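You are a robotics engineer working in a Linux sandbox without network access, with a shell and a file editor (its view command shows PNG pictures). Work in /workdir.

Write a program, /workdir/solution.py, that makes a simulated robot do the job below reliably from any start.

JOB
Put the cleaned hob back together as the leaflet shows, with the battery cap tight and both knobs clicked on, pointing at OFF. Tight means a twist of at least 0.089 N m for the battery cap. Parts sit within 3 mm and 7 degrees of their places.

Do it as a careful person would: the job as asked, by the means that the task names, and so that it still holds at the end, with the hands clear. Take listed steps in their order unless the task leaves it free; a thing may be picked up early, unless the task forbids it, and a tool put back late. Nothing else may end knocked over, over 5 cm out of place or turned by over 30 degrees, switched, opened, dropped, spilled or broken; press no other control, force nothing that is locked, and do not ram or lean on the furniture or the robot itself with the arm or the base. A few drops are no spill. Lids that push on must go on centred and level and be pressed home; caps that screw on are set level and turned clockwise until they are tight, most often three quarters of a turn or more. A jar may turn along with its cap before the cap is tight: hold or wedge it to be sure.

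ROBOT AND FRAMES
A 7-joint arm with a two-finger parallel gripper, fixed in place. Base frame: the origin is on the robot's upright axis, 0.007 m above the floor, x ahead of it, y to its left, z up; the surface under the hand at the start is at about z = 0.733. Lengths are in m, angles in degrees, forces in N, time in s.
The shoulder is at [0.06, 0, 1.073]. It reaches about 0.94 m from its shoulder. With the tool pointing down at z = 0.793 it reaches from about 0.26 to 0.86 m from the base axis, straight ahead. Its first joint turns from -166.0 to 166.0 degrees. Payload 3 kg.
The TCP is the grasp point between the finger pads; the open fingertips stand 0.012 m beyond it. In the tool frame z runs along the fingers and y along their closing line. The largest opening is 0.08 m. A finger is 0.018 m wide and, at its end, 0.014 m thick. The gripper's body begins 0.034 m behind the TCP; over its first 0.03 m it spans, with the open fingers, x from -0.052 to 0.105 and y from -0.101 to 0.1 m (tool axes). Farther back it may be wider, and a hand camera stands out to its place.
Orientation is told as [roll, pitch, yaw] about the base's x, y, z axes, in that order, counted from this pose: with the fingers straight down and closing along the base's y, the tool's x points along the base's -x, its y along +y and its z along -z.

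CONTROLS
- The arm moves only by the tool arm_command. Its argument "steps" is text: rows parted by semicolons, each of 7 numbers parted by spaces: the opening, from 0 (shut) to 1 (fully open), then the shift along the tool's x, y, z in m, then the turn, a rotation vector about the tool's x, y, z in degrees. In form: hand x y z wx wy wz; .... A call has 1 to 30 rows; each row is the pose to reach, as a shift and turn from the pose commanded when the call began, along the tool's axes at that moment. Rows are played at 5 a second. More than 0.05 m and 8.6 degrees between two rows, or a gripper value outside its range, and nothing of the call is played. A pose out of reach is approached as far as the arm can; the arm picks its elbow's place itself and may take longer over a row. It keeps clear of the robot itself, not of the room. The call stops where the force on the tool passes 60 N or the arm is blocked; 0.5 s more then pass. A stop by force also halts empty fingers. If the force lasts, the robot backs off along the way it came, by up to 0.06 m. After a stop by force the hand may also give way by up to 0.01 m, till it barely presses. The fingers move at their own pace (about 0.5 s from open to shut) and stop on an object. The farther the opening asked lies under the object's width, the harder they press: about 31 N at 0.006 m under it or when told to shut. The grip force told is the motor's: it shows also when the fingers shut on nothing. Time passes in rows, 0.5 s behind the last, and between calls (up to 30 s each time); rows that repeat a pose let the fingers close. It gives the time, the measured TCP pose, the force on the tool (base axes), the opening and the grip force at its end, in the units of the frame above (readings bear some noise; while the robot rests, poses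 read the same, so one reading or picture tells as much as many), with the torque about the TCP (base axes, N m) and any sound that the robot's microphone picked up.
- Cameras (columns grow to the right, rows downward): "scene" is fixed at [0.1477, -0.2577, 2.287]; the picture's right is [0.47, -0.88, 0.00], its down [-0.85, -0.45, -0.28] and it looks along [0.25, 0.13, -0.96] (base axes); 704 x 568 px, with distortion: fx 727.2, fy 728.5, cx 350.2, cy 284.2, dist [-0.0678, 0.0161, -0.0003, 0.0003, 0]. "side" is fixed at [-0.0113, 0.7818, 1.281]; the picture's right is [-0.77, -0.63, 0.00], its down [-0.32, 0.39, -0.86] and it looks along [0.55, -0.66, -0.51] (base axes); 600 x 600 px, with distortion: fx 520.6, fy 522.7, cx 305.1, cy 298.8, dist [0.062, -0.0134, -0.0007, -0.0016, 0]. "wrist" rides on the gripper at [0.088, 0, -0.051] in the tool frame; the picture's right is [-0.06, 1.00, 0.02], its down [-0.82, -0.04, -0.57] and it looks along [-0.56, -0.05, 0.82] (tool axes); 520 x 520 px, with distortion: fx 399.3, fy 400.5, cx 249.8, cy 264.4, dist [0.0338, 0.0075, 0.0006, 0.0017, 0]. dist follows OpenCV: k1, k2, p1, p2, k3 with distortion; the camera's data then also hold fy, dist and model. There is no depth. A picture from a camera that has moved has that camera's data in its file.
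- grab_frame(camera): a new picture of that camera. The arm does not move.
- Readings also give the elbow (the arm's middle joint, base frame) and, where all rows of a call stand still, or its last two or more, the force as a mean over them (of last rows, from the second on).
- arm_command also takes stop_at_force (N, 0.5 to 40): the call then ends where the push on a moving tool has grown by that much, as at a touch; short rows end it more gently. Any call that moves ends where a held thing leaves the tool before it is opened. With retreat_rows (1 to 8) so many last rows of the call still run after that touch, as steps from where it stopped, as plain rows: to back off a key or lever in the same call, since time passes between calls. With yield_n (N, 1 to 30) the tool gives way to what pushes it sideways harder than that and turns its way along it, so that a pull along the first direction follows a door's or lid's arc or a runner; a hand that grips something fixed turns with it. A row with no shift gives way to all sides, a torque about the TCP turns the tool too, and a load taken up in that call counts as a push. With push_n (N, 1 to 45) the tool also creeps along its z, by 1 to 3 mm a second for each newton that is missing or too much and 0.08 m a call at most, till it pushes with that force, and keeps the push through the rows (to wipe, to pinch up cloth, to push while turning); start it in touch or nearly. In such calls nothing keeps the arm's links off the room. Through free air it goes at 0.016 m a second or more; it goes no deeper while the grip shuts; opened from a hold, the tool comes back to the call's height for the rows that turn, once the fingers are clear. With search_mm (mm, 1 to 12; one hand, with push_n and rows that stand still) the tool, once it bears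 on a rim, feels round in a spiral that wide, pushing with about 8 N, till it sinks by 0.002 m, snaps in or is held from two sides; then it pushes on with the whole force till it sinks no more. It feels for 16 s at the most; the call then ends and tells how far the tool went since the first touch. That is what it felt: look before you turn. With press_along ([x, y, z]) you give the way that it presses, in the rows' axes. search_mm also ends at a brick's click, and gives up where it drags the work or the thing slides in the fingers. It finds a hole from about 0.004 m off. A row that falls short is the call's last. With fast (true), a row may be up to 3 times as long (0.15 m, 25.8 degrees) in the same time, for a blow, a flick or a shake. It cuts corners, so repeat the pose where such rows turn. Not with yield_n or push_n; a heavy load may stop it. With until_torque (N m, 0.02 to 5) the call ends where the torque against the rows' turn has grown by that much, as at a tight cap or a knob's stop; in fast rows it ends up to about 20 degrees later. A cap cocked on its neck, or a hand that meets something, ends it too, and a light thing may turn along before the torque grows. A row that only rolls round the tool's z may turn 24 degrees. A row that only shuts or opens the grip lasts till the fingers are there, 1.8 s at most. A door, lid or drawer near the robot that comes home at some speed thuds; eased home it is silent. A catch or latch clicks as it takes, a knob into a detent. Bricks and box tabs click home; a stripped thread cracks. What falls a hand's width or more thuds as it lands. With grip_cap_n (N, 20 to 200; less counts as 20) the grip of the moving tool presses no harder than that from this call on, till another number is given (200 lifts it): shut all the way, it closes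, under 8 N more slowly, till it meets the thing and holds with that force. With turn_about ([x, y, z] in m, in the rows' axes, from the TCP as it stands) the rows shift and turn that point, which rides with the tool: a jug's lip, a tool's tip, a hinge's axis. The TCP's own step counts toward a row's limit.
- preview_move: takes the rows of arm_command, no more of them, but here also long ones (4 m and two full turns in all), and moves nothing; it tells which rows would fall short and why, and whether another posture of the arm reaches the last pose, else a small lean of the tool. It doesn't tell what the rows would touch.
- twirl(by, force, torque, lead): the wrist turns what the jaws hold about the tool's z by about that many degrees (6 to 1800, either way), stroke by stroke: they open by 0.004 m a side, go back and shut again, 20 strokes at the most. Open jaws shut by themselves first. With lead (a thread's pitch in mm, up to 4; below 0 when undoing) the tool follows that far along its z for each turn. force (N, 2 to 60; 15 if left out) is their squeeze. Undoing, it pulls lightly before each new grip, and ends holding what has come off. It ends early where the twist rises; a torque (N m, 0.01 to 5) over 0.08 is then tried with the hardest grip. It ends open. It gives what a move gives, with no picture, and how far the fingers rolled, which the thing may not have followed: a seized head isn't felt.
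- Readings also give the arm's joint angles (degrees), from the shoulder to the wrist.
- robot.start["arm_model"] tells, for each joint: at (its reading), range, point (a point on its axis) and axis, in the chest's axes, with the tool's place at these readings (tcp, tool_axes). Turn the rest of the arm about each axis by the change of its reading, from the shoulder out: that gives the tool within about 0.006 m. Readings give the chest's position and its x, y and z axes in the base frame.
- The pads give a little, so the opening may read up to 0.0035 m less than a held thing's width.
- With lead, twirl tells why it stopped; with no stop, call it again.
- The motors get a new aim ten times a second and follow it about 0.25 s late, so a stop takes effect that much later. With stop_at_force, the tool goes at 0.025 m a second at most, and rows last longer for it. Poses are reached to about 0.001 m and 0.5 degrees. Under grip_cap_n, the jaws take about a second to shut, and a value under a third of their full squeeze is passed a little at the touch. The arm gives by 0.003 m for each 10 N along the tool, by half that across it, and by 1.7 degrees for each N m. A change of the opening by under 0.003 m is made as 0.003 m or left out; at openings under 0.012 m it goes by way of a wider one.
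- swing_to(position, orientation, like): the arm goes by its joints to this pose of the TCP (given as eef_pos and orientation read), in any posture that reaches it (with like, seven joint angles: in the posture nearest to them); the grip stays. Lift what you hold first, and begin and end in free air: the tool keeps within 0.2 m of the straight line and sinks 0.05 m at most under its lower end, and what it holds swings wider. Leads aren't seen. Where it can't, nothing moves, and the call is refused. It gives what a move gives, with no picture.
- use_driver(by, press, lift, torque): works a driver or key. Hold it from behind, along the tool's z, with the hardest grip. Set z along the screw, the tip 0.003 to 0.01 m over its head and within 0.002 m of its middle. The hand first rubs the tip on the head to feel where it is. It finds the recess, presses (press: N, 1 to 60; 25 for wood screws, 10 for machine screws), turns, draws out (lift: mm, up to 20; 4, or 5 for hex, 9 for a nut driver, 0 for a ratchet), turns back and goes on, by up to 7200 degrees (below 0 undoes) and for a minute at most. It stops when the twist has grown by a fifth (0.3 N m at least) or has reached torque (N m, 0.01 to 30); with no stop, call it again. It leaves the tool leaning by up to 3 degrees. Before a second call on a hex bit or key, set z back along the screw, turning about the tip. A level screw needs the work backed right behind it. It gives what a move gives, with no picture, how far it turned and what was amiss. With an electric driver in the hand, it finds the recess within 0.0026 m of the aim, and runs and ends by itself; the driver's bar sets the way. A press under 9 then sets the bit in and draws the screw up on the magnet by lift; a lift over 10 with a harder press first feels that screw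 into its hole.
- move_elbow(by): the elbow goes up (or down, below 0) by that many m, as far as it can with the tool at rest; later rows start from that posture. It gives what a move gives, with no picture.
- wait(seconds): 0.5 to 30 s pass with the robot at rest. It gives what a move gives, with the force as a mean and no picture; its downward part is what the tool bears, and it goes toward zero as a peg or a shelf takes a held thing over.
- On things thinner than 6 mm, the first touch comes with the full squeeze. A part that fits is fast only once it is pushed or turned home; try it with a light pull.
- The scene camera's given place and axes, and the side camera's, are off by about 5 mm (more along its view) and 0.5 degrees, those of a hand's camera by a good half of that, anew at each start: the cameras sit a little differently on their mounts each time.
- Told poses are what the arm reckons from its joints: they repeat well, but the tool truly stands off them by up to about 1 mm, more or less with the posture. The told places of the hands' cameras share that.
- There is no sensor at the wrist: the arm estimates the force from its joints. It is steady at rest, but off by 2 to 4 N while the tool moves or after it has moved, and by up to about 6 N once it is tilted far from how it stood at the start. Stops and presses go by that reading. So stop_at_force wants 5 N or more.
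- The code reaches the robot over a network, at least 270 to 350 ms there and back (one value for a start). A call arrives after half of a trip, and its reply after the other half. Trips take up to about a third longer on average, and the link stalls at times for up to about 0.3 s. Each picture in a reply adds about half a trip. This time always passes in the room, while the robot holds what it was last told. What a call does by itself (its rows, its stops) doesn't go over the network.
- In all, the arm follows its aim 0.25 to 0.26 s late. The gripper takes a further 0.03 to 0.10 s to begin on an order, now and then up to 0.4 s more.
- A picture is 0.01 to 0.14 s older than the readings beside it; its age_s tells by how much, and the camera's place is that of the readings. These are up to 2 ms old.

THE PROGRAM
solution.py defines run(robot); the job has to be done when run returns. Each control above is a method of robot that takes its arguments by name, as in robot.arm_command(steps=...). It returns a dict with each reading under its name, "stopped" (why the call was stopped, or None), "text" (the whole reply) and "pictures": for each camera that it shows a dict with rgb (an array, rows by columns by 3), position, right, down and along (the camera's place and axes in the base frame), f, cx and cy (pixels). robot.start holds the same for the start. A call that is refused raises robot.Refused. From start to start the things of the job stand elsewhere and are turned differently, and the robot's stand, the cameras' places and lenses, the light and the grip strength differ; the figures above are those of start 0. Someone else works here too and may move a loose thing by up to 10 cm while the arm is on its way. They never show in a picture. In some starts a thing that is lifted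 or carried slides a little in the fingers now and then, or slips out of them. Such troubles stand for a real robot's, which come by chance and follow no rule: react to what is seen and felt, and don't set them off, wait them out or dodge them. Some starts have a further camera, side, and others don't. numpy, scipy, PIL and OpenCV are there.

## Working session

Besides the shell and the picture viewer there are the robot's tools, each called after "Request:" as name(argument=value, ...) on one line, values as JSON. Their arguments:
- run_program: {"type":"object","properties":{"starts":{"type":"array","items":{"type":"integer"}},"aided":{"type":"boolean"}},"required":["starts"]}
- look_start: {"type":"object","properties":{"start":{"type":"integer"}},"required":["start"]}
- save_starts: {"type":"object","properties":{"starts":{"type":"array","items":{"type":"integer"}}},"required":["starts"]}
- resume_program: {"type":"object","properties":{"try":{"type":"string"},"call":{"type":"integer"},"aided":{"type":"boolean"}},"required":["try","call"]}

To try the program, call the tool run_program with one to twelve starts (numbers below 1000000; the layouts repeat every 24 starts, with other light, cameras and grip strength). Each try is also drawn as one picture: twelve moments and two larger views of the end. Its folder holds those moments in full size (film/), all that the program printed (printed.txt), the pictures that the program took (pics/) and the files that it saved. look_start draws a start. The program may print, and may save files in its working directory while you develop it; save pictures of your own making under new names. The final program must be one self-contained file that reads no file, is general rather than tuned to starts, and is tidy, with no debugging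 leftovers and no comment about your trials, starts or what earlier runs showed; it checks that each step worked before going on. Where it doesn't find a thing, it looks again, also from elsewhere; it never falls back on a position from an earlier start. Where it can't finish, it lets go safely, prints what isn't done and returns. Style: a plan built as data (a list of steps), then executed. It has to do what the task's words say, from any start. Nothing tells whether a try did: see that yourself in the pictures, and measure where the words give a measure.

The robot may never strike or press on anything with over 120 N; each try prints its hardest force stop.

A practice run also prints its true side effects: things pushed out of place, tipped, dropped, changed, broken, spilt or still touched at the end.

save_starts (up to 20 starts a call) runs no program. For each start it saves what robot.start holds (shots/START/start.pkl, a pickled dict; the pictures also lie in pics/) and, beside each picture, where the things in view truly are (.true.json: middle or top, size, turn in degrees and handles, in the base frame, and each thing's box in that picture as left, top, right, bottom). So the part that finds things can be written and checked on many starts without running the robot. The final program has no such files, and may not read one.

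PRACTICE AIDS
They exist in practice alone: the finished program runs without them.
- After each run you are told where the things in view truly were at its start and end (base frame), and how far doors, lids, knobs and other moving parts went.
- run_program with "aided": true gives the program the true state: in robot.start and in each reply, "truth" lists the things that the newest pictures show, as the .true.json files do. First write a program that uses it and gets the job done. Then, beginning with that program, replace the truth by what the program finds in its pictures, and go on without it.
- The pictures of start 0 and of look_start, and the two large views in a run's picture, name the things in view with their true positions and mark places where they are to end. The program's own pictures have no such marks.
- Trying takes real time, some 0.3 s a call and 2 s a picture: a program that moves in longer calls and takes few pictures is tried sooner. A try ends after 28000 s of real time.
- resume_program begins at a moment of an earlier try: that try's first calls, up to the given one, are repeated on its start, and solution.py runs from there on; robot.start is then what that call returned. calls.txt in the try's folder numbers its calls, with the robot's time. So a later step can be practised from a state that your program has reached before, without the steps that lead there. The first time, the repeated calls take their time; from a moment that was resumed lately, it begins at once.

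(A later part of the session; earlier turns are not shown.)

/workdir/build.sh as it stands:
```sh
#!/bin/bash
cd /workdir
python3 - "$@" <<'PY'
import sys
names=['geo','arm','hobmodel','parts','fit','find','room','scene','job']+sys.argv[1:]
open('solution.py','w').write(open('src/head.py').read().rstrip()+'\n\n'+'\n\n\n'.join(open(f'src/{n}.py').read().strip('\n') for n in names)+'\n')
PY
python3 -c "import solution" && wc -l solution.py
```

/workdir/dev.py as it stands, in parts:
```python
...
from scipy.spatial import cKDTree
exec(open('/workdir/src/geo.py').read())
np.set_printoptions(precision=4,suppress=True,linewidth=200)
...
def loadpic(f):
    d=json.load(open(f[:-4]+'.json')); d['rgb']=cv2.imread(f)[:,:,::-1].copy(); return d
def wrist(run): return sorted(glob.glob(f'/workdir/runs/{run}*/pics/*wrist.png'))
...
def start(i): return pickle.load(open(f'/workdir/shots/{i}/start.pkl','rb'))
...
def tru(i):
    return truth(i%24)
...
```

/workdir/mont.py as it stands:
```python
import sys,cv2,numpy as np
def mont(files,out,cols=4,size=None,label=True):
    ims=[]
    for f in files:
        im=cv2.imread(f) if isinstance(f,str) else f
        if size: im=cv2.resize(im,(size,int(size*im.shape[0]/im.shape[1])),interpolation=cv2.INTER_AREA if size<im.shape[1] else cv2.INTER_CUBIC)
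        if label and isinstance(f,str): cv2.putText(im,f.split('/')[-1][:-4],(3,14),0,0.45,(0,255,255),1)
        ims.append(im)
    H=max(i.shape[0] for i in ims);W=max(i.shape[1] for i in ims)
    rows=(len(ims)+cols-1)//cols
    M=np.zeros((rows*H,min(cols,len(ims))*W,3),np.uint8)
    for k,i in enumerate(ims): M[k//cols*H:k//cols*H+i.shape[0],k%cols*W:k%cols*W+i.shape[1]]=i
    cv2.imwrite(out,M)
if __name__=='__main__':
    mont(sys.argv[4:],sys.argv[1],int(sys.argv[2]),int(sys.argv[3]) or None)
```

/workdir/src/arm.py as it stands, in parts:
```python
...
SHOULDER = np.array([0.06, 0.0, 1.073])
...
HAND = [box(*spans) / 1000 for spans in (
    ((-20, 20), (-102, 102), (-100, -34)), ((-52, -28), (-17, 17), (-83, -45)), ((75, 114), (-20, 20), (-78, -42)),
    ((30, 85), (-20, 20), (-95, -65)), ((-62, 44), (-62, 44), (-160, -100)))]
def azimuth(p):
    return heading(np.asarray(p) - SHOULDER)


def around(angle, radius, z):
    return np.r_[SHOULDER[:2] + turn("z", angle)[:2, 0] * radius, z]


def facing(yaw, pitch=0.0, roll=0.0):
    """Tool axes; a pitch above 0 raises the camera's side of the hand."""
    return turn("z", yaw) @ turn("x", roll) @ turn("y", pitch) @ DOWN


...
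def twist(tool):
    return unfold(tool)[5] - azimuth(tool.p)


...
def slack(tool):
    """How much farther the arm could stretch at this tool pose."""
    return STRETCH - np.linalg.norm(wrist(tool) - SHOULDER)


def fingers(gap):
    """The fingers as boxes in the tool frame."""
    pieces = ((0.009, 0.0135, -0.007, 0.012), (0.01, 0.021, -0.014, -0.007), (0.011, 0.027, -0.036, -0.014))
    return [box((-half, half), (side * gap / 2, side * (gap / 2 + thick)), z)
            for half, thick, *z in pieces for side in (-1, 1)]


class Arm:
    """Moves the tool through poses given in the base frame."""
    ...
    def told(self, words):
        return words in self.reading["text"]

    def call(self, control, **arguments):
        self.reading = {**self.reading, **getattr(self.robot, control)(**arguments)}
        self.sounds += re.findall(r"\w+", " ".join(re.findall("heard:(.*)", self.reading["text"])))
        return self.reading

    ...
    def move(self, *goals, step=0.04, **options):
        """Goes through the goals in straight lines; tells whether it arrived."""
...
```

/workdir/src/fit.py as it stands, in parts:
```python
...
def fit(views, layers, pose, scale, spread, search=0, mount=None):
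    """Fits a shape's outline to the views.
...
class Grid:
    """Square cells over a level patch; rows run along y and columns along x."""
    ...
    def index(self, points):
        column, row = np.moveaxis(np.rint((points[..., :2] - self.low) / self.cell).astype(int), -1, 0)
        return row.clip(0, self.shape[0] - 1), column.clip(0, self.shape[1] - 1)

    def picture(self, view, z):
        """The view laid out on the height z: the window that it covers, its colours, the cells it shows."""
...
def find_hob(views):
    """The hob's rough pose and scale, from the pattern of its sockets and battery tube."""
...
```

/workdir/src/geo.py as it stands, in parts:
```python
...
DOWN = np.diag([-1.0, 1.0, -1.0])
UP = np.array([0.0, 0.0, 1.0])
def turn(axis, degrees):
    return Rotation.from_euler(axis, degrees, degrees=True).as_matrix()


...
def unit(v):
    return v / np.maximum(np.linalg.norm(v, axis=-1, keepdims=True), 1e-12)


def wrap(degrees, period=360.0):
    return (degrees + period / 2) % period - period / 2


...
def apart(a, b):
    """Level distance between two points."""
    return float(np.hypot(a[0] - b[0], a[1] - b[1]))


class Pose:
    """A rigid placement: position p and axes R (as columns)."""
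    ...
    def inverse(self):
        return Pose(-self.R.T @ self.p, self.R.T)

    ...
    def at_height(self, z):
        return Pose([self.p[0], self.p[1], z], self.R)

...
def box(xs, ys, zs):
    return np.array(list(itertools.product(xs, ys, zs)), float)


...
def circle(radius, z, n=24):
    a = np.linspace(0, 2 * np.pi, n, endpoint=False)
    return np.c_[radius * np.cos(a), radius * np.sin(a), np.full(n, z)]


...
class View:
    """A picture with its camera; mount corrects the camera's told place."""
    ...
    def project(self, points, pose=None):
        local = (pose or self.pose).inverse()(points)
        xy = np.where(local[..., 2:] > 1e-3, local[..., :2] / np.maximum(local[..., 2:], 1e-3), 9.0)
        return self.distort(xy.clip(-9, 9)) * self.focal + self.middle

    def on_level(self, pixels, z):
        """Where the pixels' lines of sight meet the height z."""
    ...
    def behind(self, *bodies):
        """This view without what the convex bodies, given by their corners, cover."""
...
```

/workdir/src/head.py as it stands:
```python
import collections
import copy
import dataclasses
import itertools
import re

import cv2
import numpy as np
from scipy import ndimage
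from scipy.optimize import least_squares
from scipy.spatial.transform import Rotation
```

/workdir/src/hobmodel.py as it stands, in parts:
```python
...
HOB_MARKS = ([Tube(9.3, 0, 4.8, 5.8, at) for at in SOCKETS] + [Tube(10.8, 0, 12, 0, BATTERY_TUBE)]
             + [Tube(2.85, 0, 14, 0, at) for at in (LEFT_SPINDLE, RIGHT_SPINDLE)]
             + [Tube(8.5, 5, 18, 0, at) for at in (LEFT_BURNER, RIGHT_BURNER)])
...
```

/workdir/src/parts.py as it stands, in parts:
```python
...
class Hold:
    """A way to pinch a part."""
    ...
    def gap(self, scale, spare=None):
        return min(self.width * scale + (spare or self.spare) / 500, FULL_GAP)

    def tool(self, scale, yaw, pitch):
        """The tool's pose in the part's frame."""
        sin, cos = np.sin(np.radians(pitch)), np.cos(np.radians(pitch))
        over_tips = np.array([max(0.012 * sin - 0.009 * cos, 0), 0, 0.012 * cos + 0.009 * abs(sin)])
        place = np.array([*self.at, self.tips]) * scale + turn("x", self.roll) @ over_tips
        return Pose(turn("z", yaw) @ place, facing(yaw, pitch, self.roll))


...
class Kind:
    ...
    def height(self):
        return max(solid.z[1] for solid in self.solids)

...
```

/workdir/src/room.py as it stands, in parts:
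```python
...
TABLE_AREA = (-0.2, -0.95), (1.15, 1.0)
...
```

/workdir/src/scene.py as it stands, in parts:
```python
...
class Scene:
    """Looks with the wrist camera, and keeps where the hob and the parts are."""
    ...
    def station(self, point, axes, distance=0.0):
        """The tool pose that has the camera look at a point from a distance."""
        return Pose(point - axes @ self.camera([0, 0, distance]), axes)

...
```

```bash
cd /workdir && cat > src/relief.py <<'EOF'
def relief(views, floor):
    """Points on whatever stands over the floor: where the views agree on a pattern at one height."""
    grid = Grid(*TABLE_AREA, 0.003)
    best, heights = np.zeros(grid.shape, np.float32), np.zeros(grid.shape)
    for z in floor + np.arange(0, 0.27, 0.004):
        total = np.zeros((*grid.shape, 3), np.float32)
        own, count = np.zeros((2, *grid.shape), np.float32)
        for view in views:
            window, image, shown = grid.picture(view, z)
            logs = np.log(image + 12)
            pattern = cv2.blur(logs, (2, 2)) - cv2.blur(logs, (6, 6))
            shown = cv2.erode(shown.astype(np.uint8), np.ones((7, 7)))
            power = cv2.blur(np.einsum("ijk,ijk->ij", pattern, pattern), (7, 7))
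            pattern *= (shown / np.sqrt(power + 0.03 ** 2))[..., None]
            total[window] += pattern
            own[window] += np.einsum("ijk,ijk->ij", pattern, pattern)
            count[window] += shown
        pairs = np.maximum(count * (count - 1), 6) + 1
        agreement = cv2.blur((np.einsum("ijk,ijk->ij", total, total) - own) / pairs, (7, 7))
        heights[agreement > best] = z
        best = np.maximum(best, agreement)
    return grid, best, heights
EOF
cat >> dev.py <<'EOF'
exec(open('/workdir/src/room.py').read())
def survey2(d):
    i=int(d.split('start')[1]); fs=sorted(glob.glob(d+'/pics/*wrist.png')); V=[View(loadpic(f)) for f in fs]; st=start(i%24)
    cam=Pose(st['eef_pos'],turn('xyz',st['orientation'])@DOWN).inverse()@V[0].told
    V=[v.behind(*map(v.told@cam.inverse(),fingers(.08))) for v in V]
    pose,s=find_hob(V[2:8])
    r=fit(V[8:13],[HOB_MARKS],pose,s,[15,15,15,0,0,3,4,4,4,6,.5,.5,.5],search=25,mount=Pose())
    r=fit(V[2:26],[HOB_MARKS],r.pose,r.scale,[15,15,15,0,0,3,4,4,4,6,.5,.5,.5],mount=r.mount); print(r.support)
    return V[2:26],r.pose,r.scale,i
EOF
cat > t4.py <<'EOF'
from dev import *
exec(open('src/relief.py').read())
ims=[]
for d in sorted(glob.glob('runs/012_*')):
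    V,hob,s,i=survey2(d); tz=hob.p[2]-70*s; t0=time.time()
    V=[v.behind(hob(box((-220,220),(-145,145),(-70,0))*s)) for v in V]
    g,b,h=relief(V,tz); print(time.time()-t0)
    tot=np.zeros((*g.shape,3));n=np.zeros(g.shape)+1e-6
    for v in V: w,im,k=g.picture(v,tz); tot[w]+=im*k[...,None]; n[w]+=k
    o=(tot/n[...,None])[...,::-1].astype(np.uint8)
    c=cv2.applyColorMap(((h-tz)/.27*255).clip(0,255).astype(np.uint8),cv2.COLORMAP_JET); c[b<.45]=0
    ims.append(np.vstack([o,c]))
mont(ims,'v/rel.png',3,540)
EOF
python3 t4.py
```

```text
0.9639404233080742
5.676880598068237
0.9317817014446228
5.560277223587036
0.9653234869160379
5.118627548217773
```

View /workdir/v/rel.png

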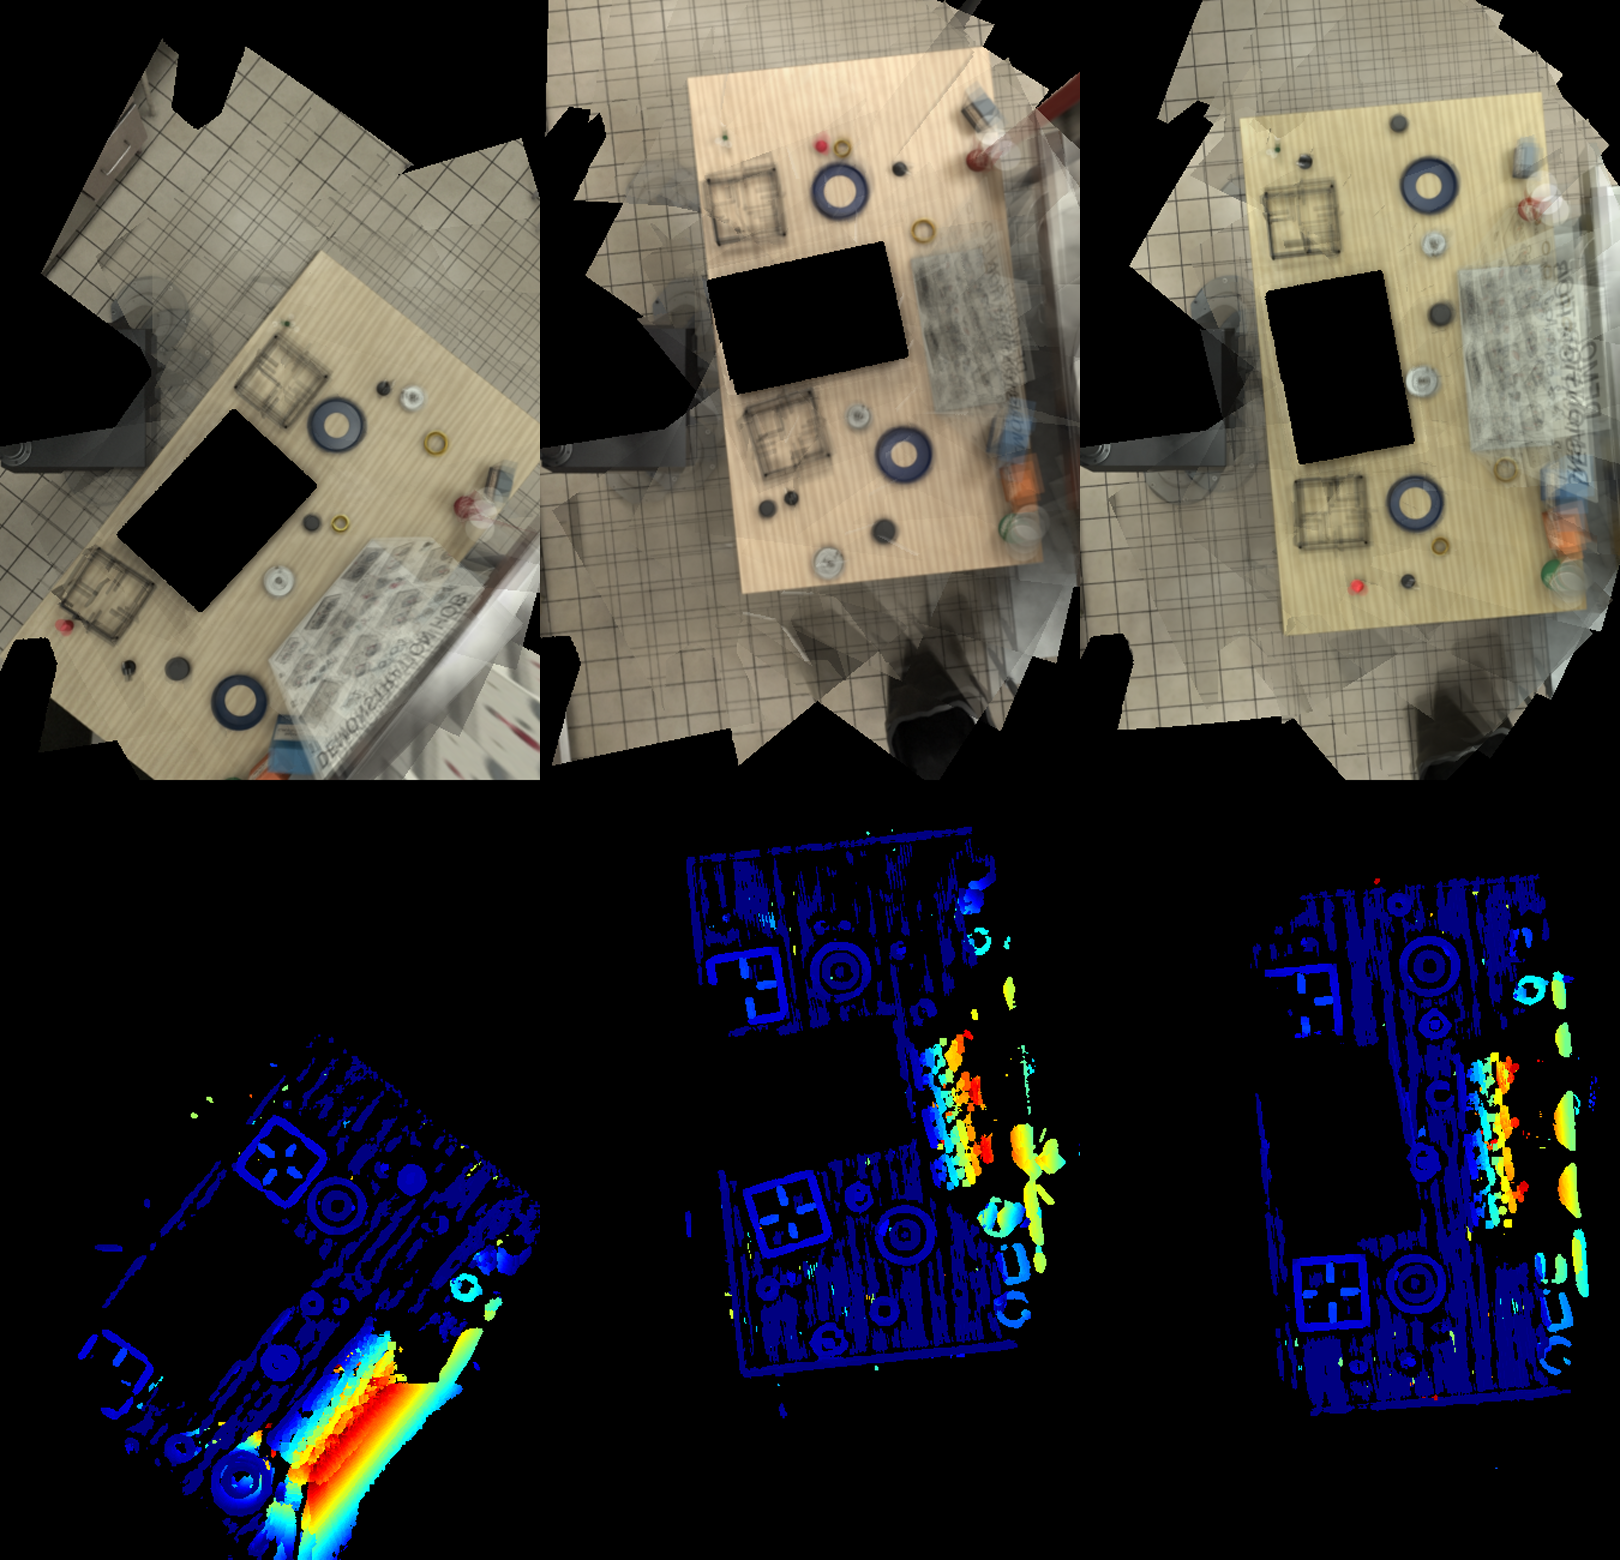

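```bash
cd /workdir && cat > t5.py <<'EOF'
from dev import *
for d in ('runs/012_start19','runs/012_start8'):
  for f in sorted(glob.glob(d+'/pics/*wrist.png'))[13:27]:
    v=View(loadpic(f)); print(round(azimuth(v.told.p),1),round(apart(v.told.p,SHOULDER),3),v.told.p[2].round(3),v.told.R[:,2].round(2),end=' | ')
  print()
EOF
python3 t5.py; tail -22 runs/012_start19/calls.txt | tr '\n' ';'
```

```text
-11.1 0.769 1.219 [ 0.04 -0.   -1.  ] | -1.1 0.769 1.219 [ 0.04  0.   -1.  ] | 8.9 0.769 1.22 [ 0.05  0.01 -1.  ] | 18.9 0.769 1.219 [ 0.04  0.02 -1.  ] | 28.9 0.769 1.219 [ 0.04  0.02 -1.  ] | 38.9 0.77 1.22 [ 0.03  0.04 -1.  ] | 48.9 0.77 1.22 [ 0.02  0.04 -1.  ] | 49.2 0.77 1.22 [ 0.02  0.04 -1.  ] | 49.4 0.768 1.221 [ 0.03  0.04 -1.  ] | 50.2 0.764 1.221 [ 0.03  0.04 -1.  ] | 50.7 0.762 1.222 [ 0.03  0.04 -1.  ] | 52.9 0.751 1.222 [ 0.02  0.03 -1.  ] | 64.3 0.702 1.221 [-0. -0. -1.] | 64.3 0.702 1.221 [-0. -0. -1.] | 
-65.2 0.77 1.22 [ 0.04 -0.05 -1.  ] | -55.1 0.77 1.22 [ 0.05 -0.05 -1.  ] | -45.1 0.769 1.219 [ 0.06 -0.04 -1.  ] | -35.1 0.77 1.22 [ 0.06 -0.02 -1.  ] | -25.0 0.77 1.22 [ 0.07 -0.02 -1.  ] | -15.1 0.77 1.221 [ 0.06 -0.   -1.  ] | -5.1 0.77 1.22 [ 0.07  0.01 -1.  ] | 4.9 0.77 1.22 [ 0.06  0.02 -1.  ] | 14.9 0.77 1.22 [ 0.06  0.03 -1.  ] | 25.0 0.77 1.22 [ 0.05  0.04 -1.  ] | 35.0 0.77 1.22 [ 0.05  0.05 -1.  ] | 45.0 0.769 1.221 [ 0.04  0.06 -1.  ] | 49.6 0.767 1.22 [ 0.03  0.06 -1.  ] | 49.6 0.766 1.22 [ 0.03  0.06 -1.  ] | 
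32 52.5 s grab_frame;33 54.2 s arm_command;34 54.5 s grab_frame;35 56.3 s arm_command;36 56.6 s grab_frame;37 58.3 s arm_command;38 58.6 s grab_frame;39 60.7 s arm_command;40 61.0 s grab_frame;41 62.1 s arm_command;42 62.4 s grab_frame;43 63.6 s arm_command;44 63.9 s grab_frame;45 65.0 s arm_command;46 65.3 s grab_frame;47 66.5 s arm_command;48 66.8 s grab_frame;49 68.0 s arm_command;50 68.3 s grab_frame;51 70.8 s arm_command;52 71.1 s grab_frame;53 71.6 s grab_frame;
```

```bash
cd /workdir && cat > src/job.py <<'EOF'
def run(robot):
    s=Scene(Arm(robot)); a=s.arm; middle=49
    print([k for k in robot.start])
    J=lambda: a.reading.get('joint angles',a.reading.get('joint_angles'))
    print([(j['at'],j['range']) for j in robot.start['arm_model']['joints']] if 'joints' in robot.start['arm_model'] else robot.start['arm_model'])
    a.move(a.pose.at_height(1.1)); a.move(Pose(around(middle - 30, 0.6, 1.13), facing(middle + 150, 38))); print(J())
    n=0
    for az in middle + np.linspace(-60, 60, 13):
        t=s.station(around(az, 0.77, 1.22), facing(az + 180, 38)); ok=a.move(t); print(az,round(slack(t),3),J(),a.reading['elbow'])
        if not ok:
            print(a.reading['text'][:600]); print(a.reading['stopped']); n+=1
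            if n>0: break
EOF
./build.sh
```

```text
869 solution.py
```

Request:
run_program(starts=[19], aided=true)

```text
start 19: the program ran to its end; ended at 34 s after 17 calls; force stops 0; side effects: none; picture: runs/013_start19/film.png
truly, at the start (base frame, m): demonstration hob middle [0.342, 0.323, 0.783], turned -47.0 degrees; wide-holed drip bowl middle [0.4, 0.798, 0.743], turned -40.0 degrees; large burner head middle [0.497, 0.501, 0.746], turned -8.0 degrees; large flame ring middle [0.887, 0.155, 0.742], turned -166.0 degrees; large burner cap middle [0.248, 0.717, 0.744], turned -29.0 degrees; pan support middle [0.07, 0.53, 0.765], turned -57.0 degrees; narrow-holed drip bowl middle [0.64, 0.111, 0.743], turned -170.0 degrees; small burner head middle [0.827, 0.043, 0.746], turned -72.0 degrees; small flame ring middle [0.649, 0.357, 0.742], turned 170.0 degrees; small burner cap middle [0.578, 0.355, 0.744], turned -48.0 degrees; pan support middle [0.5, 0.002, 0.765], turned -52.0 degrees; spark battery middle [0.516, -0.143, 0.761], turned 65.0 degrees; gas knob middle [0.757, 0.019, 0.749], turned -144.0 degrees; gas knob middle [0.122, 0.715, 0.749], turned 176.0 degrees; battery cap middle [-0.03, 0.611, 0.748], turned 4.0 degrees; hob leaflet middle [0.668, 0.604, 0.862], turned -50.0 degrees
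truly, at the end (base frame, m): demonstration hob middle [0.342, 0.323, 0.783], turned -47.0 degrees; wide-holed drip bowl middle [0.4, 0.798, 0.743], turned -40.0 degrees; large burner head middle [0.497, 0.501, 0.746], turned -8.0 degrees; large flame ring middle [0.887, 0.155, 0.742], turned -166.0 degrees; large burner cap middle [0.248, 0.717, 0.744], turned -29.0 degrees; pan support middle [0.07, 0.53, 0.765], turned -57.0 degrees; narrow-holed drip bowl middle [0.64, 0.111, 0.743], turned -170.0 degrees; small burner head middle [0.827, 0.043, 0.746], turned -72.0 degrees; small flame ring middle [0.649, 0.357, 0.742], turned 170.0 degrees; small burner cap middle [0.578, 0.355, 0.744], turned -48.0 degrees; pan support middle [0.5, 0.002, 0.765], turned -52.0 degrees; spark battery middle [0.516, -0.143, 0.761], turned 65.0 degrees; gas knob middle [0.757, 0.019, 0.749], turned -144.0 degrees; gas knob middle [0.122, 0.715, 0.749], turned 176.0 degrees; battery cap middle [-0.03, 0.611, 0.748], turned 4.0 degrees
['stopped', 'text', 't', 'eef_pos', 'orientation', 'contact_force', 'moment', 'opening', 'grasp_force', 'joint angles', 'elbow', 'chest position', 'chest axes', 'truth', 'pictures', 'arm_model']
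{'at': [58.11, -2.92, 0.46, 123.86, 0.04, 59.02, 58.54], 'range': [[-164.0, 164.0], [-99.0, 99.0], [-164.0, 164.0], [6.0, 174.0], [-164.0, 164.0], [-33.0, 179.0], [-209.0, 119.0]], 'point': [[0.06, 0.0, 0.0], [0.06, 0.0, 0.0], [0.0515, -0.0137, 0.3156], [0.0944, 0.0566, 0.3198], [0.2884, 0.3738, 0.1932], [0.2884, 0.3738, 0.1932], [0.3343, 0.449, 0.0862]], 'axis': [[0.0, 0.0, 1.0], [-0.8491, 0.5282, 0.0], [-0.027, -0.0433, 0.9987], [-0.8533, 0.5214, -0.0004], [0.4474, 0.7318, -0.5141], [-0.8531, 0.5218, 0.0002], [0.0002, 0.0008, -1.0]], 'slides': [False, False, False, False, False, False, False], 'tcp': [0.3343, 0.4491, -0.0138], 'tool_axes': [[-1.0, -0.0002, -0.0002], [-0.0002, 1.0, 0.0008], [0.0002, 0.0008, -1.0]]}
[64.1, -9.9, -45.5, 132.2, -18.1, 17.6, -167.3]
-11.0 0.165 [35.9, 22.0, -50.6, 104.4, 34.7, 26.2, -202.4] [0.2329, 0.046, 1.346]
-1.0 0.165 [39.6, 19.3, -43.2, 105.2, 26.5, 24.0, -197.1] [0.2201, 0.0588, 1.351]
9.0 0.165 [47.2, 18.7, -40.5, 105.3, 24.4, 23.5, -195.7] [0.2091, 0.0822, 1.352]
19.0 0.165 [54.0, 17.8, -36.9, 105.6, 21.8, 23.1, -194.2] [0.194, 0.0999, 1.354]
29.0 0.165 [60.9, 17.1, -33.6, 105.6, 20.6, 22.9, -193.4] [0.1771, 0.1171, 1.3549]
39.0 0.165 [68.2, 16.5, -30.7, 105.9, 17.6, 22.4, -191.4] [0.1582, 0.1311, 1.356]
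49.0 0.165 [73.0, 15.8, -24.9, 106.1, 13.7, 21.7, -188.8] [0.1389, 0.1409, 1.3567]
59.0 0.165 [80.1, 15.2, -21.9, 106.4, 11.2, 21.5, -187.1] [0.1169, 0.1489, 1.3581]
69.0 0.165 [86.6, 14.9, -18.2, 106.3, 10.8, 21.5, -187.2] [0.095, 0.155, 1.358]
79.0 0.165 [93.9, 14.7, -15.4, 106.3, 8.2, 21.9, -185.3] [0.0712, 0.1581, 1.3591]
89.0 0.165 [100.6, 14.5, -11.9, 106.6, 6.7, 21.2, -184.5] [0.048, 0.1579, 1.3588]
99.0 0.165 [104.2, 14.3, -5.2, 106.4, 2.3, 21.2, -181.2] [0.0281, 0.1551, 1.359]
109.0 0.165 [111.3, 14.2, -2.2, 106.6, 0.3, 21.1, -179.8] [0.006, 0.1481, 1.359]
```

```bash
cd /workdir && cat > src/job.py <<'EOF'
def run(robot):
    print(robot.start['text'][:900], robot.start['stopped'])
    s=Scene(Arm(robot)); a=s.arm; middle=49
    J=lambda: (a.reading['t'],a.reading['joint angles'],a.reading['eef_pos'],a.reading['orientation'])
    a.call('move_elbow',by=0.1); print(J(), a.reading['text'][:200], a.reading['stopped'])
    for az in (60,109,-11):
        t=s.station(around(az, 0.77, 1.22), facing(az + 180, 38)); o=Rotation.from_matrix(t.R@DOWN).as_euler('xyz',degrees=True)
        a.call('swing_to',position=t.p.tolist(),orientation=o.tolist(),like=[az,20,0,100,0,30,-180]); print(t.p,o,J(),a.reading['stopped'])
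    print(a.reading['text'][:300])
EOF
./build.sh
```

```text
866 solution.py
```

Request:
resume_program(try="012_start19", call=41)

```text
start 19: the program ran to its end; ended at 78 s after 5 calls; force stops 0; side effects: none; picture: runs/014_start19/film.png
truly, at the start (base frame, m): demonstration hob middle [0.342, 0.323, 0.783], turned -47.0 degrees; wide-holed drip bowl middle [0.4, 0.798, 0.743], turned -40.0 degrees; large burner head middle [0.497, 0.501, 0.746], turned -8.0 degrees; large flame ring middle [0.887, 0.155, 0.742], turned -166.0 degrees; large burner cap middle [0.248, 0.717, 0.744], turned -29.0 degrees; pan support middle [0.07, 0.53, 0.765], turned -57.0 degrees; narrow-holed drip bowl middle [0.64, 0.111, 0.743], turned -170.0 degrees; small burner head middle [0.827, 0.043, 0.746], turned -72.0 degrees; small flame ring middle [0.649, 0.357, 0.742], turned 170.0 degrees; small burner cap middle [0.578, 0.355, 0.744], turned -48.0 degrees; pan support middle [0.5, 0.002, 0.765], turned -52.0 degrees; spark battery middle [0.516, -0.143, 0.761], turned 65.0 degrees; gas knob middle [0.757, 0.019, 0.749], turned -144.0 degrees; gas knob middle [0.122, 0.715, 0.749], turned 176.0 degrees; battery cap middle [-0.03, 0.611, 0.748], turned 4.0 degrees; hob leaflet middle [0.668, 0.604, 0.862], turned -50.0 degrees
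truly, at the end (base frame, m): demonstration hob middle [0.342, 0.323, 0.783], turned -47.0 degrees; wide-holed drip bowl middle [0.4, 0.798, 0.743], turned -40.0 degrees; large burner head middle [0.497, 0.501, 0.746], turned -8.0 degrees; large flame ring middle [0.887, 0.155, 0.742], turned -166.0 degrees; large burner cap middle [0.248, 0.717, 0.744], turned -29.0 degrees; pan support middle [0.07, 0.53, 0.765], turned -57.0 degrees; narrow-holed drip bowl middle [0.64, 0.111, 0.743], turned -170.0 degrees; small burner head middle [0.827, 0.043, 0.746], turned -72.0 degrees; small flame ring middle [0.649, 0.357, 0.742], turned 170.0 degrees; small burner cap middle [0.578, 0.355, 0.744], turned -48.0 degrees; pan support middle [0.5, 0.002, 0.765], turned -52.0 degrees; spark battery middle [0.516, -0.143, 0.761], turned 65.0 degrees; gas knob middle [0.757, 0.019, 0.749], turned -144.0 degrees; gas knob middle [0.122, 0.715, 0.749], turned 176.0 degrees; battery cap middle [-0.03, 0.611, 0.748], turned 4.0 degrees
t: 62.1
eef_pos: [0.5322, 0.5522, 1.1255]
orientation: [-0.2, 37.9, -131.1]
contact_force: [-2.1, -1.4, -1.4]
moment: [0.08, -0.27, 0.17]
opening: 0.08
grasp_force: 0.2
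joint angles: [163.8, -58.6, -89.5, 100.1, -83.4, 54.8, -137.4]
elbow: [0.3419, 0.004, 1.239]
out of reach, approached as far as the arm can: row 1 (row 1: joint 1 at its end (1 is at the shoulder); short by 0.029 m and 2.0 degrees)
joints allow a turn about the tool's z of: [250.0, -70.0]
chest position: [0.0001, 0.0, 1.0729]
chest axes: [[1.0, 0.0, 0.0], [0.0, 1.0, 0.0], [0.0, 0.0, 1.0]] None
(63.8, [163.9, -55.4, -91.7, 100.1, -80.3, 52.1, -137.9], [0.5331, 0.5524, 1.1265], [-0.2, 37.9, -131.1]) t: 63.8
eef_pos: [0.5331, 0.5524, 1.1265]
orientation: [-0.2, 37.9, -131.1]
contact_force: [-2.8, -1.4, 0.1]
moment: [0.11, -0.17, 0.02]
opening: 0.08
grasp_force: 0.0
joint angles: [163.9, -55.4, -91 None
[0.42125336 0.63121963 1.12521747] [   0.   38. -120.] (67.9, [55.1, 14.4, 5.3, 106.3, -4.2, 21.3, -176.7], [0.4213, 0.6311, 1.1253], [0.4, 38.1, -119.9]) None
[-0.17938398  0.68675871  1.12521747] [ 6.36110936e-15  3.80000000e+01 -7.10000000e+01] (71.0, [102.1, 14.5, 7.3, 106.1, -4.2, 21.7, -177.0], [-0.1783, 0.6877, 1.1253], [-0.1, 37.9, -71.1]) None
[ 0.77444248 -0.13606675  1.12521747] [  0.  38. 169.] (77.8, [-17.3, 14.4, 6.9, 106.2, -3.6, 21.5, -177.6], [0.7746, -0.1361, 1.1249], [-0.1, 37.9, 169.1]) None
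t: 77.8
eef_pos: [0.7746, -0.1361, 1.1249]
orientation: [-0.1, 37.9, 169.1]
contact_force: [-1.3, 0.1, -1.1]
moment: [-0.05, -0.2, -0.05]
opening: 0.08
grasp_force: 0.1
joint angles: [-17.3, 14.4, 6.9, 106.2, -3.6, 21.5, -177.6]
elbow: [0.2139, -0.038, 1.3591]
chest position: [0.0001, 0.0, 1.0729]
c
```

```bash
cd /workdir
python3 mont.py v/a.png 3 520 $(ls runs/012_start8/pics/*wrist.png | sed -n 21,23p)
```

```text
(no output)
```

View /workdir/v/a.png

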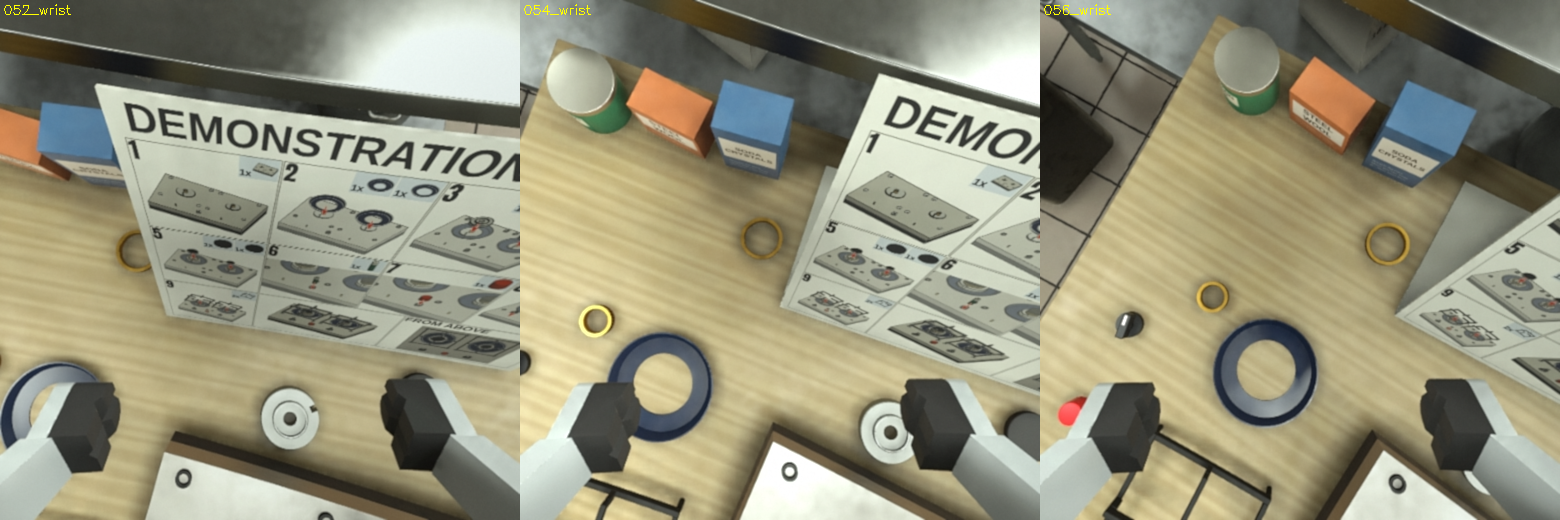

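```bash
cd /workdir && cat > t5.py <<'EOF'
from dev import *
V,hob,s,i=survey2('runs/012_start8'); tz=hob.p[2]-70*s; a,b,c=V[18:21]
def tri(*obs): return least_squares(lambda x:np.concatenate([v.project(x)-p for v,p in obs]),[.9,.2,.8]).x
F=c.on_level([356,313],tz); Bk=c.on_level([426,183],tz); T=tri((a,(96,85)),(b,(359,73))); F2=a.on_level([500,368],tz)
print(tz,s,F,Bk,T,F2)
B=np.array([tri((c,p),(b,q)) for p,q in zip([(368,82),(434,109),(410,155),(341,126)],[(201,82),(274,97),(267,138),(192,122)])]); print(B)
u=unit(F2-F); P=[F+(T-F)*k+u*w for k in np.linspace(0,1,90) for w in np.arange(0,.2,.004)]
P+=[np.r_[(B[j]+(B[j-1]-B[j])*k)[:2],z] for j in range(4) for k in np.linspace(0,1,20) for z in np.linspace(tz,B[:,2].mean(),25)]
P=np.array(P); ring=np.array([.86,.225,tz]); res=[]
def clear(t,gap):
    L=t.inverse()(P); return min(np.linalg.norm(np.maximum(np.maximum(x.min(0)-L,L-x.max(0)),0),axis=1).min() for x in HAND+fingers(gap))
for name,h in [('outer',Hold(59,2.5)),('o+',Hold(59,8,roll=8)),('o-',Hold(59,8,roll=-8))]+[('wall%d/%d'%(r,sd),Hold(4.5,4,at=(0,27.2*sd),roll=r)) for r in (-14,-7,0,7,14) for sd in (-1,1)]:
    best=[]
    for yaw in range(0,360,5):
        for pitch in range(-10,51,5):
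            t=Pose(ring)@h.tool(s,yaw,pitch)
            if slack(t)<0.001 or abs(twist(t)-45)>160 or min(t(x)[:,2].min() for x in HAND)<tz+.004: continue
            best.append((round(clear(t,h.gap(s))*1e3,1),yaw,pitch,round(slack(t)*1e3)))
    print(name,[tuple(map(float,x)) for x in sorted(best)[::-1][:5]])
for k in range(24):
    print([ (t['size'],t['yaw'],t['tilt']) for t in tru(k) if 'leaflet' in t['name']],end='')
EOF
python3 t5.py
```

```text
0.9653234869160379
0.7309973485804139 0.0009734297757480388 [0.7794 0.174  0.731 ] [0.9826 0.1574 0.731 ] [0.9383 0.165  1.0168] [ 0.7418 -0.2677  0.731 ]
[[0.9921 0.2965 0.8675]
 [1.0044 0.2208 0.8483]
 [0.9678 0.2177 0.8207]
 [0.9593 0.3027 0.8377]]
outer [(16.8, 135.0, 50.0, 11.0), (13.1, 135.0, 45.0, 10.0), (11.0, 140.0, 50.0, 20.0), (9.2, 135.0, 40.0, 8.0), (7.3, 140.0, 45.0, 19.0)]
o+ [(17.2, 140.0, 50.0, 7.0), (13.6, 140.0, 45.0, 4.0), (11.7, 145.0, 50.0, 17.0), (8.0, 145.0, 45.0, 14.0), (6.2, 150.0, 50.0, 27.0)]
o- [(6.5, 140.0, 50.0, 35.0), (5.0, 135.0, 50.0, 26.0), (3.9, 140.0, 45.0, 34.0), (3.8, 130.0, 30.0, 17.0), (3.4, 125.0, 50.0, 7.0)]
wall-14/-1 [(6.5, 130.0, 40.0, 5.0), (2.8, 130.0, 35.0, 5.0), (0.3, 130.0, 30.0, 5.0), (0.2, 135.0, 40.0, 12.0), (0.0, 225.0, 40.0, 44.0)]
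wall-14/1 [(17.0, 50.0, 0.0, 5.0), (13.9, 45.0, -5.0, 13.0), (13.8, 50.0, -5.0, 18.0), (11.7, 55.0, 0.0, 10.0), (10.6, 60.0, 5.0, 3.0)]
wall-7/-1 [(6.5, 140.0, 50.0, 9.0), (3.1, 140.0, 45.0, 9.0), (2.2, 210.0, 15.0, 11.0), (1.0, 215.0, 15.0, 11.0), (0.8, 145.0, 50.0, 18.0)]
wall-7/1 [(9.3, 115.0, 50.0, 6.0), (8.1, 40.0, -10.0, 14.0), (6.5, 120.0, 50.0, 18.0), (6.5, 45.0, -5.0, 4.0), (5.1, 45.0, -10.0, 17.0)]
wall0/-1 [(10.8, 220.0, 10.0, 6.0), (8.3, 215.0, 10.0, 5.0), (5.8, 145.0, 50.0, 8.0), (5.5, 210.0, 10.0, 3.0), (4.9, 220.0, 15.0, 18.0)]
wall0/1 [(6.5, 120.0, 50.0, 3.0), (3.5, 125.0, 50.0, 14.0), (2.5, 30.0, -10.0, 3.0), (2.4, 25.0, -10.0, 2.0), (1.1, 145.0, 50.0, 51.0)]
wall7/-1 [(9.9, 270.0, -10.0, 5.0), (8.1, 220.0, 10.0, 14.0), (5.9, 275.0, -10.0, 8.0), (5.5, 150.0, 50.0, 7.0), (4.9, 215.0, 10.0, 11.0)]
wall7/1 [(14.0, 140.0, 50.0, 31.0), (11.6, 135.0, 50.0, 21.0), (10.3, 135.0, 45.0, 19.0), (10.2, 140.0, 45.0, 28.0), (9.0, 130.0, 50.0, 10.0)]
wall14/-1 [(13.2, 265.0, -10.0, 20.0), (10.5, 220.0, 5.0, 8.0), (9.8, 270.0, -10.0, 25.0), (7.6, 265.0, -5.0, 27.0), (6.8, 215.0, 5.0, 2.0)]
wall14/1 [(8.8, 140.0, 40.0, 8.0), (5.1, 140.0, 35.0, 2.0), (3.4, 145.0, 40.0, 17.0), (0.2, 145.0, 35.0, 10.0), (0.0, 350.0, -10.0, 1.0)]
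[][][][([0.404, 0.185, 0.255], -87.0, 0)][][][][][][][][][][][][][][][][([0.397, 0.182, 0.251], -50.0, 0)][][][][]
```

```bash
cd /workdir && cat > src/relief.py <<'EOF'
def raised_points(views, floor):
    """Points on whatever stands over the floor: where the views agree on a pattern at one height."""
    grid = Grid(*TABLE_AREA, 0.0025)
    best, sharp, heights = np.zeros((3, *grid.shape), np.float32)
    for z in floor + np.arange(0, 0.3, 0.004):
        total = np.zeros((*grid.shape, 3), np.float32)
        own, count = np.zeros((2, *grid.shape), np.float32)
        for view in views:
            window, image, shown = grid.picture(view, z)
            logs = np.log(image + 12)
            pattern = logs - cv2.blur(logs, (5, 5))
            shown = cv2.erode(shown.astype(np.uint8), np.ones((7, 7)))
            pattern *= (shown / np.sqrt(cv2.blur(squared(pattern), (7, 7)) + 0.06 ** 2))[..., None]
            total[window] += pattern
            own[window] += squared(pattern)
            count[window] += shown
        agreement = (squared(total) - own) / (np.maximum(count * (count - 1), 6) + 1)
        wide = cv2.blur(agreement, (7, 7))
        better = wide > best
        best[better], sharp[better], heights[better] = wide[better], cv2.blur(agreement, (3, 3))[better], z
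    raised = (best > 0.35) & (heights > floor + 0.02)
    patches = ndimage.label(raised)[0]
    keep = raised & (np.bincount(patches.ravel())[patches] > 30) & (sharp > 0.55)
    return np.c_[grid.xy[keep], heights[keep]]


def leaflet_points(points, floor):
    """The leaning board that most of the points lie on, made whole: its blank margins show no pattern."""
    if len(points) < 200:
        return points
    a, b, c = np.random.default_rng(0).choice(points, (3, 2000))
    planes = [(p, n) for p, n in zip(a, unit(np.cross(b - a, c - a))) if 0.3 < abs(n[2]) < 0.7]
    on = points[max((np.abs((points - p) @ n) < 0.005 for p, n in planes), key=np.count_nonzero)]
    for _ in range(2):
        middle = on.mean(0)
        normal = np.linalg.svd(on - middle, full_matrices=False)[2][2]
        along = unit(np.cross(UP, normal))
        spans = (on - middle) @ along
        run_of = np.cumsum(np.diff(np.sort(spans), prepend=-9) > 0.025)[spans.argsort().argsort()]
        on = on[run_of == np.bincount(run_of).argmax()]
    rise = np.cross(normal, along)
    board = box(np.arange(spans.min() - 0.006, spans.max() + 0.006, 0.0014), np.arange(0, 0.3, 0.002), (0,))
    return middle + np.outer(board[:, 0], along) + np.outer(board[:, 1] + floor - middle[2], rise / rise[2])
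EOF
python3 - <<'EOF'
s=open('/workdir/src/geo.py').read()
s=s.replace('''def wrap(degrees''','''def squared(v):
    return np.einsum("...k,...k->...", v, v)


def wrap(degrees''',1)
open('/workdir/src/geo.py','w').write(s)
EOF
cat > t4.py <<'EOF'
from dev import *
exec(open('src/relief.py').read())
ims=[]
for d in ['runs/012_start20','runs/012_start8']:
    V,hob,s,i=survey2(d); tz=hob.p[2]-70*s; t0=time.time()
    V=[v.behind(hob(box((-220,220),(-145,145),(-70,0))*s)) for v in V]
    P=raised_points(V[:6]+V[11:],tz); L=leaflet_points(P,tz); print(time.time()-t0,len(P),L[0],L[143],L[-150])
    g=Grid((.2,-.75),(1.15,.7),.0012)
    tot=np.zeros((*g.shape,3));n=np.zeros(g.shape)+1e-6
    for v in V: w,im,k=g.picture(v,tz); tot[w]+=im*k[...,None]; n[w]+=k
    o=(tot/n[...,None])[...,::-1].astype(np.uint8).copy()
    for Q,r in ((L[::7],0),(P,1)):
        c=cv2.applyColorMap(((Q[:,2]-tz)/.3*255).clip(0,255).astype(np.uint8),cv2.COLORMAP_JET)[:,0]
        for y,x,k in zip(*g.index(Q),c): cv2.circle(o,(int(x),int(y)),r,k.tolist(),-1)
    ims.append(o)
mont(ims,'v/rel.png',3,640)
EOF
python3 t4.py
```

```text
0.9317817014446228
6.189810514450073 10189 [ 1.0652 -0.4768  0.7402] [ 0.8805 -0.4553  1.0262] [1.1534 0.2811 0.7402]
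0.9653234869160379
5.923586130142212 9864 [ 0.7381 -0.2666  0.731 ] [ 0.9032 -0.2791  1.017 ] [0.7714 0.1732 0.731 ]
```

View /workdir/v/rel.png

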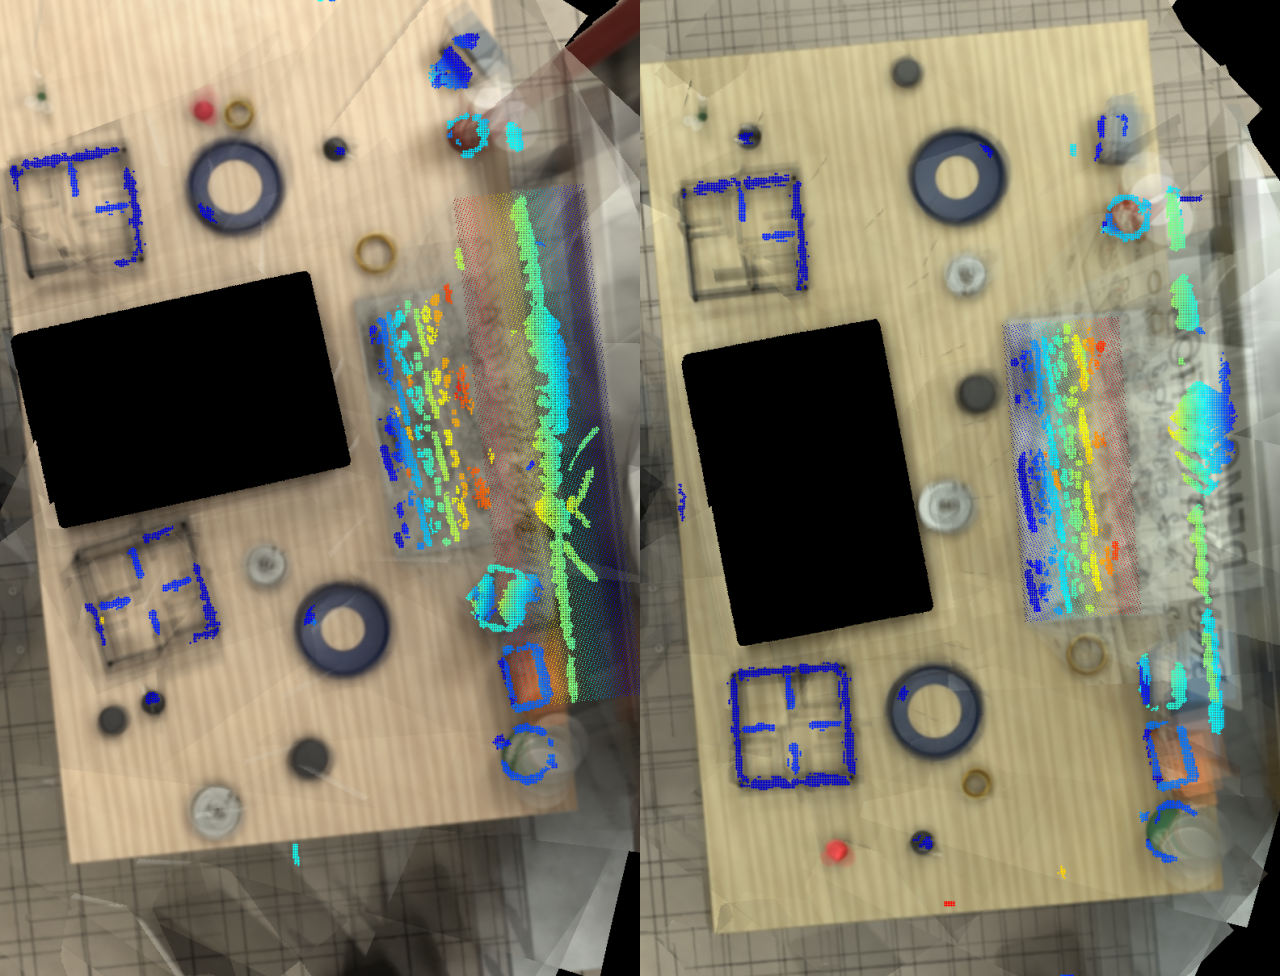

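```bash
cd /workdir && python3 - <<'EOF'
s=open('/workdir/src/relief.py').read()
a=s.index("    raised = (best"); 
s=s[:a]+'''    keep = (best > 0.35) & (sharp > 0.55) & (heights > floor + 0.02)
    keep &= ndimage.uniform_filter(keep.astype(float), 25) > 0.09
    return np.c_[grid.xy[keep], heights[keep]]


def leaflet_points(points, floor):
    """The board that leans back from the robot, made whole, since its blank margins show no pattern."""
    points = points[squared(points[:, :2] - SHOULDER[:2]) < 0.96 ** 2]
    if len(points) < 300:
        return points
    a, b, c = np.random.default_rng(0).choice(points, (3, 4000))
    normals = unit(np.cross(b - a, c - a))
    leaning = (np.abs(np.abs(normals[:, 2]) - 0.5) < 0.2) & ((a * normals)[:, :2].sum(1) * normals[:, 2] < 0)
    on = points[max((np.abs((points - p) @ n) < 0.005 for p, n in zip(a[leaning], normals[leaning])),
                    key=np.count_nonzero, default=[])]
    if len(on) < 300:
        return points
    for _ in range(3):
        middle = on.mean(0)
        normal = np.linalg.svd(on - middle, full_matrices=False)[2][2]
        along = unit(np.cross(UP, normal))
        on = on[np.argsort(on @ along)]
        stretch = np.cumsum(np.diff(on @ along, prepend=-9) > 0.012)
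        on = on[stretch == np.bincount(stretch).argmax()]
    rise = np.cross(normal, along)
    left, right = (on[[0, -1]] - middle) @ along
    board = box(np.arange(left - 0.006, right + 0.006, 0.0014), np.arange(0, 0.3, 0.002) + floor - middle[2], (0,))
    return middle + board @ np.array([along, rise / rise[2], normal])
'''
open('/workdir/src/relief.py','w').write(s)
EOF
python3 t4.py
```

```text
0.9317817014446228
6.405405044555664 9877 [ 0.7198 -0.3105  0.7402] [ 0.8857 -0.3369  1.0262] [0.7816 0.078  0.7402]
0.9653234869160379
6.109446048736572 9465 [ 0.7378 -0.2665  0.731 ] [ 0.9032 -0.2791  1.017 ] [0.7713 0.1719 0.731 ]
```

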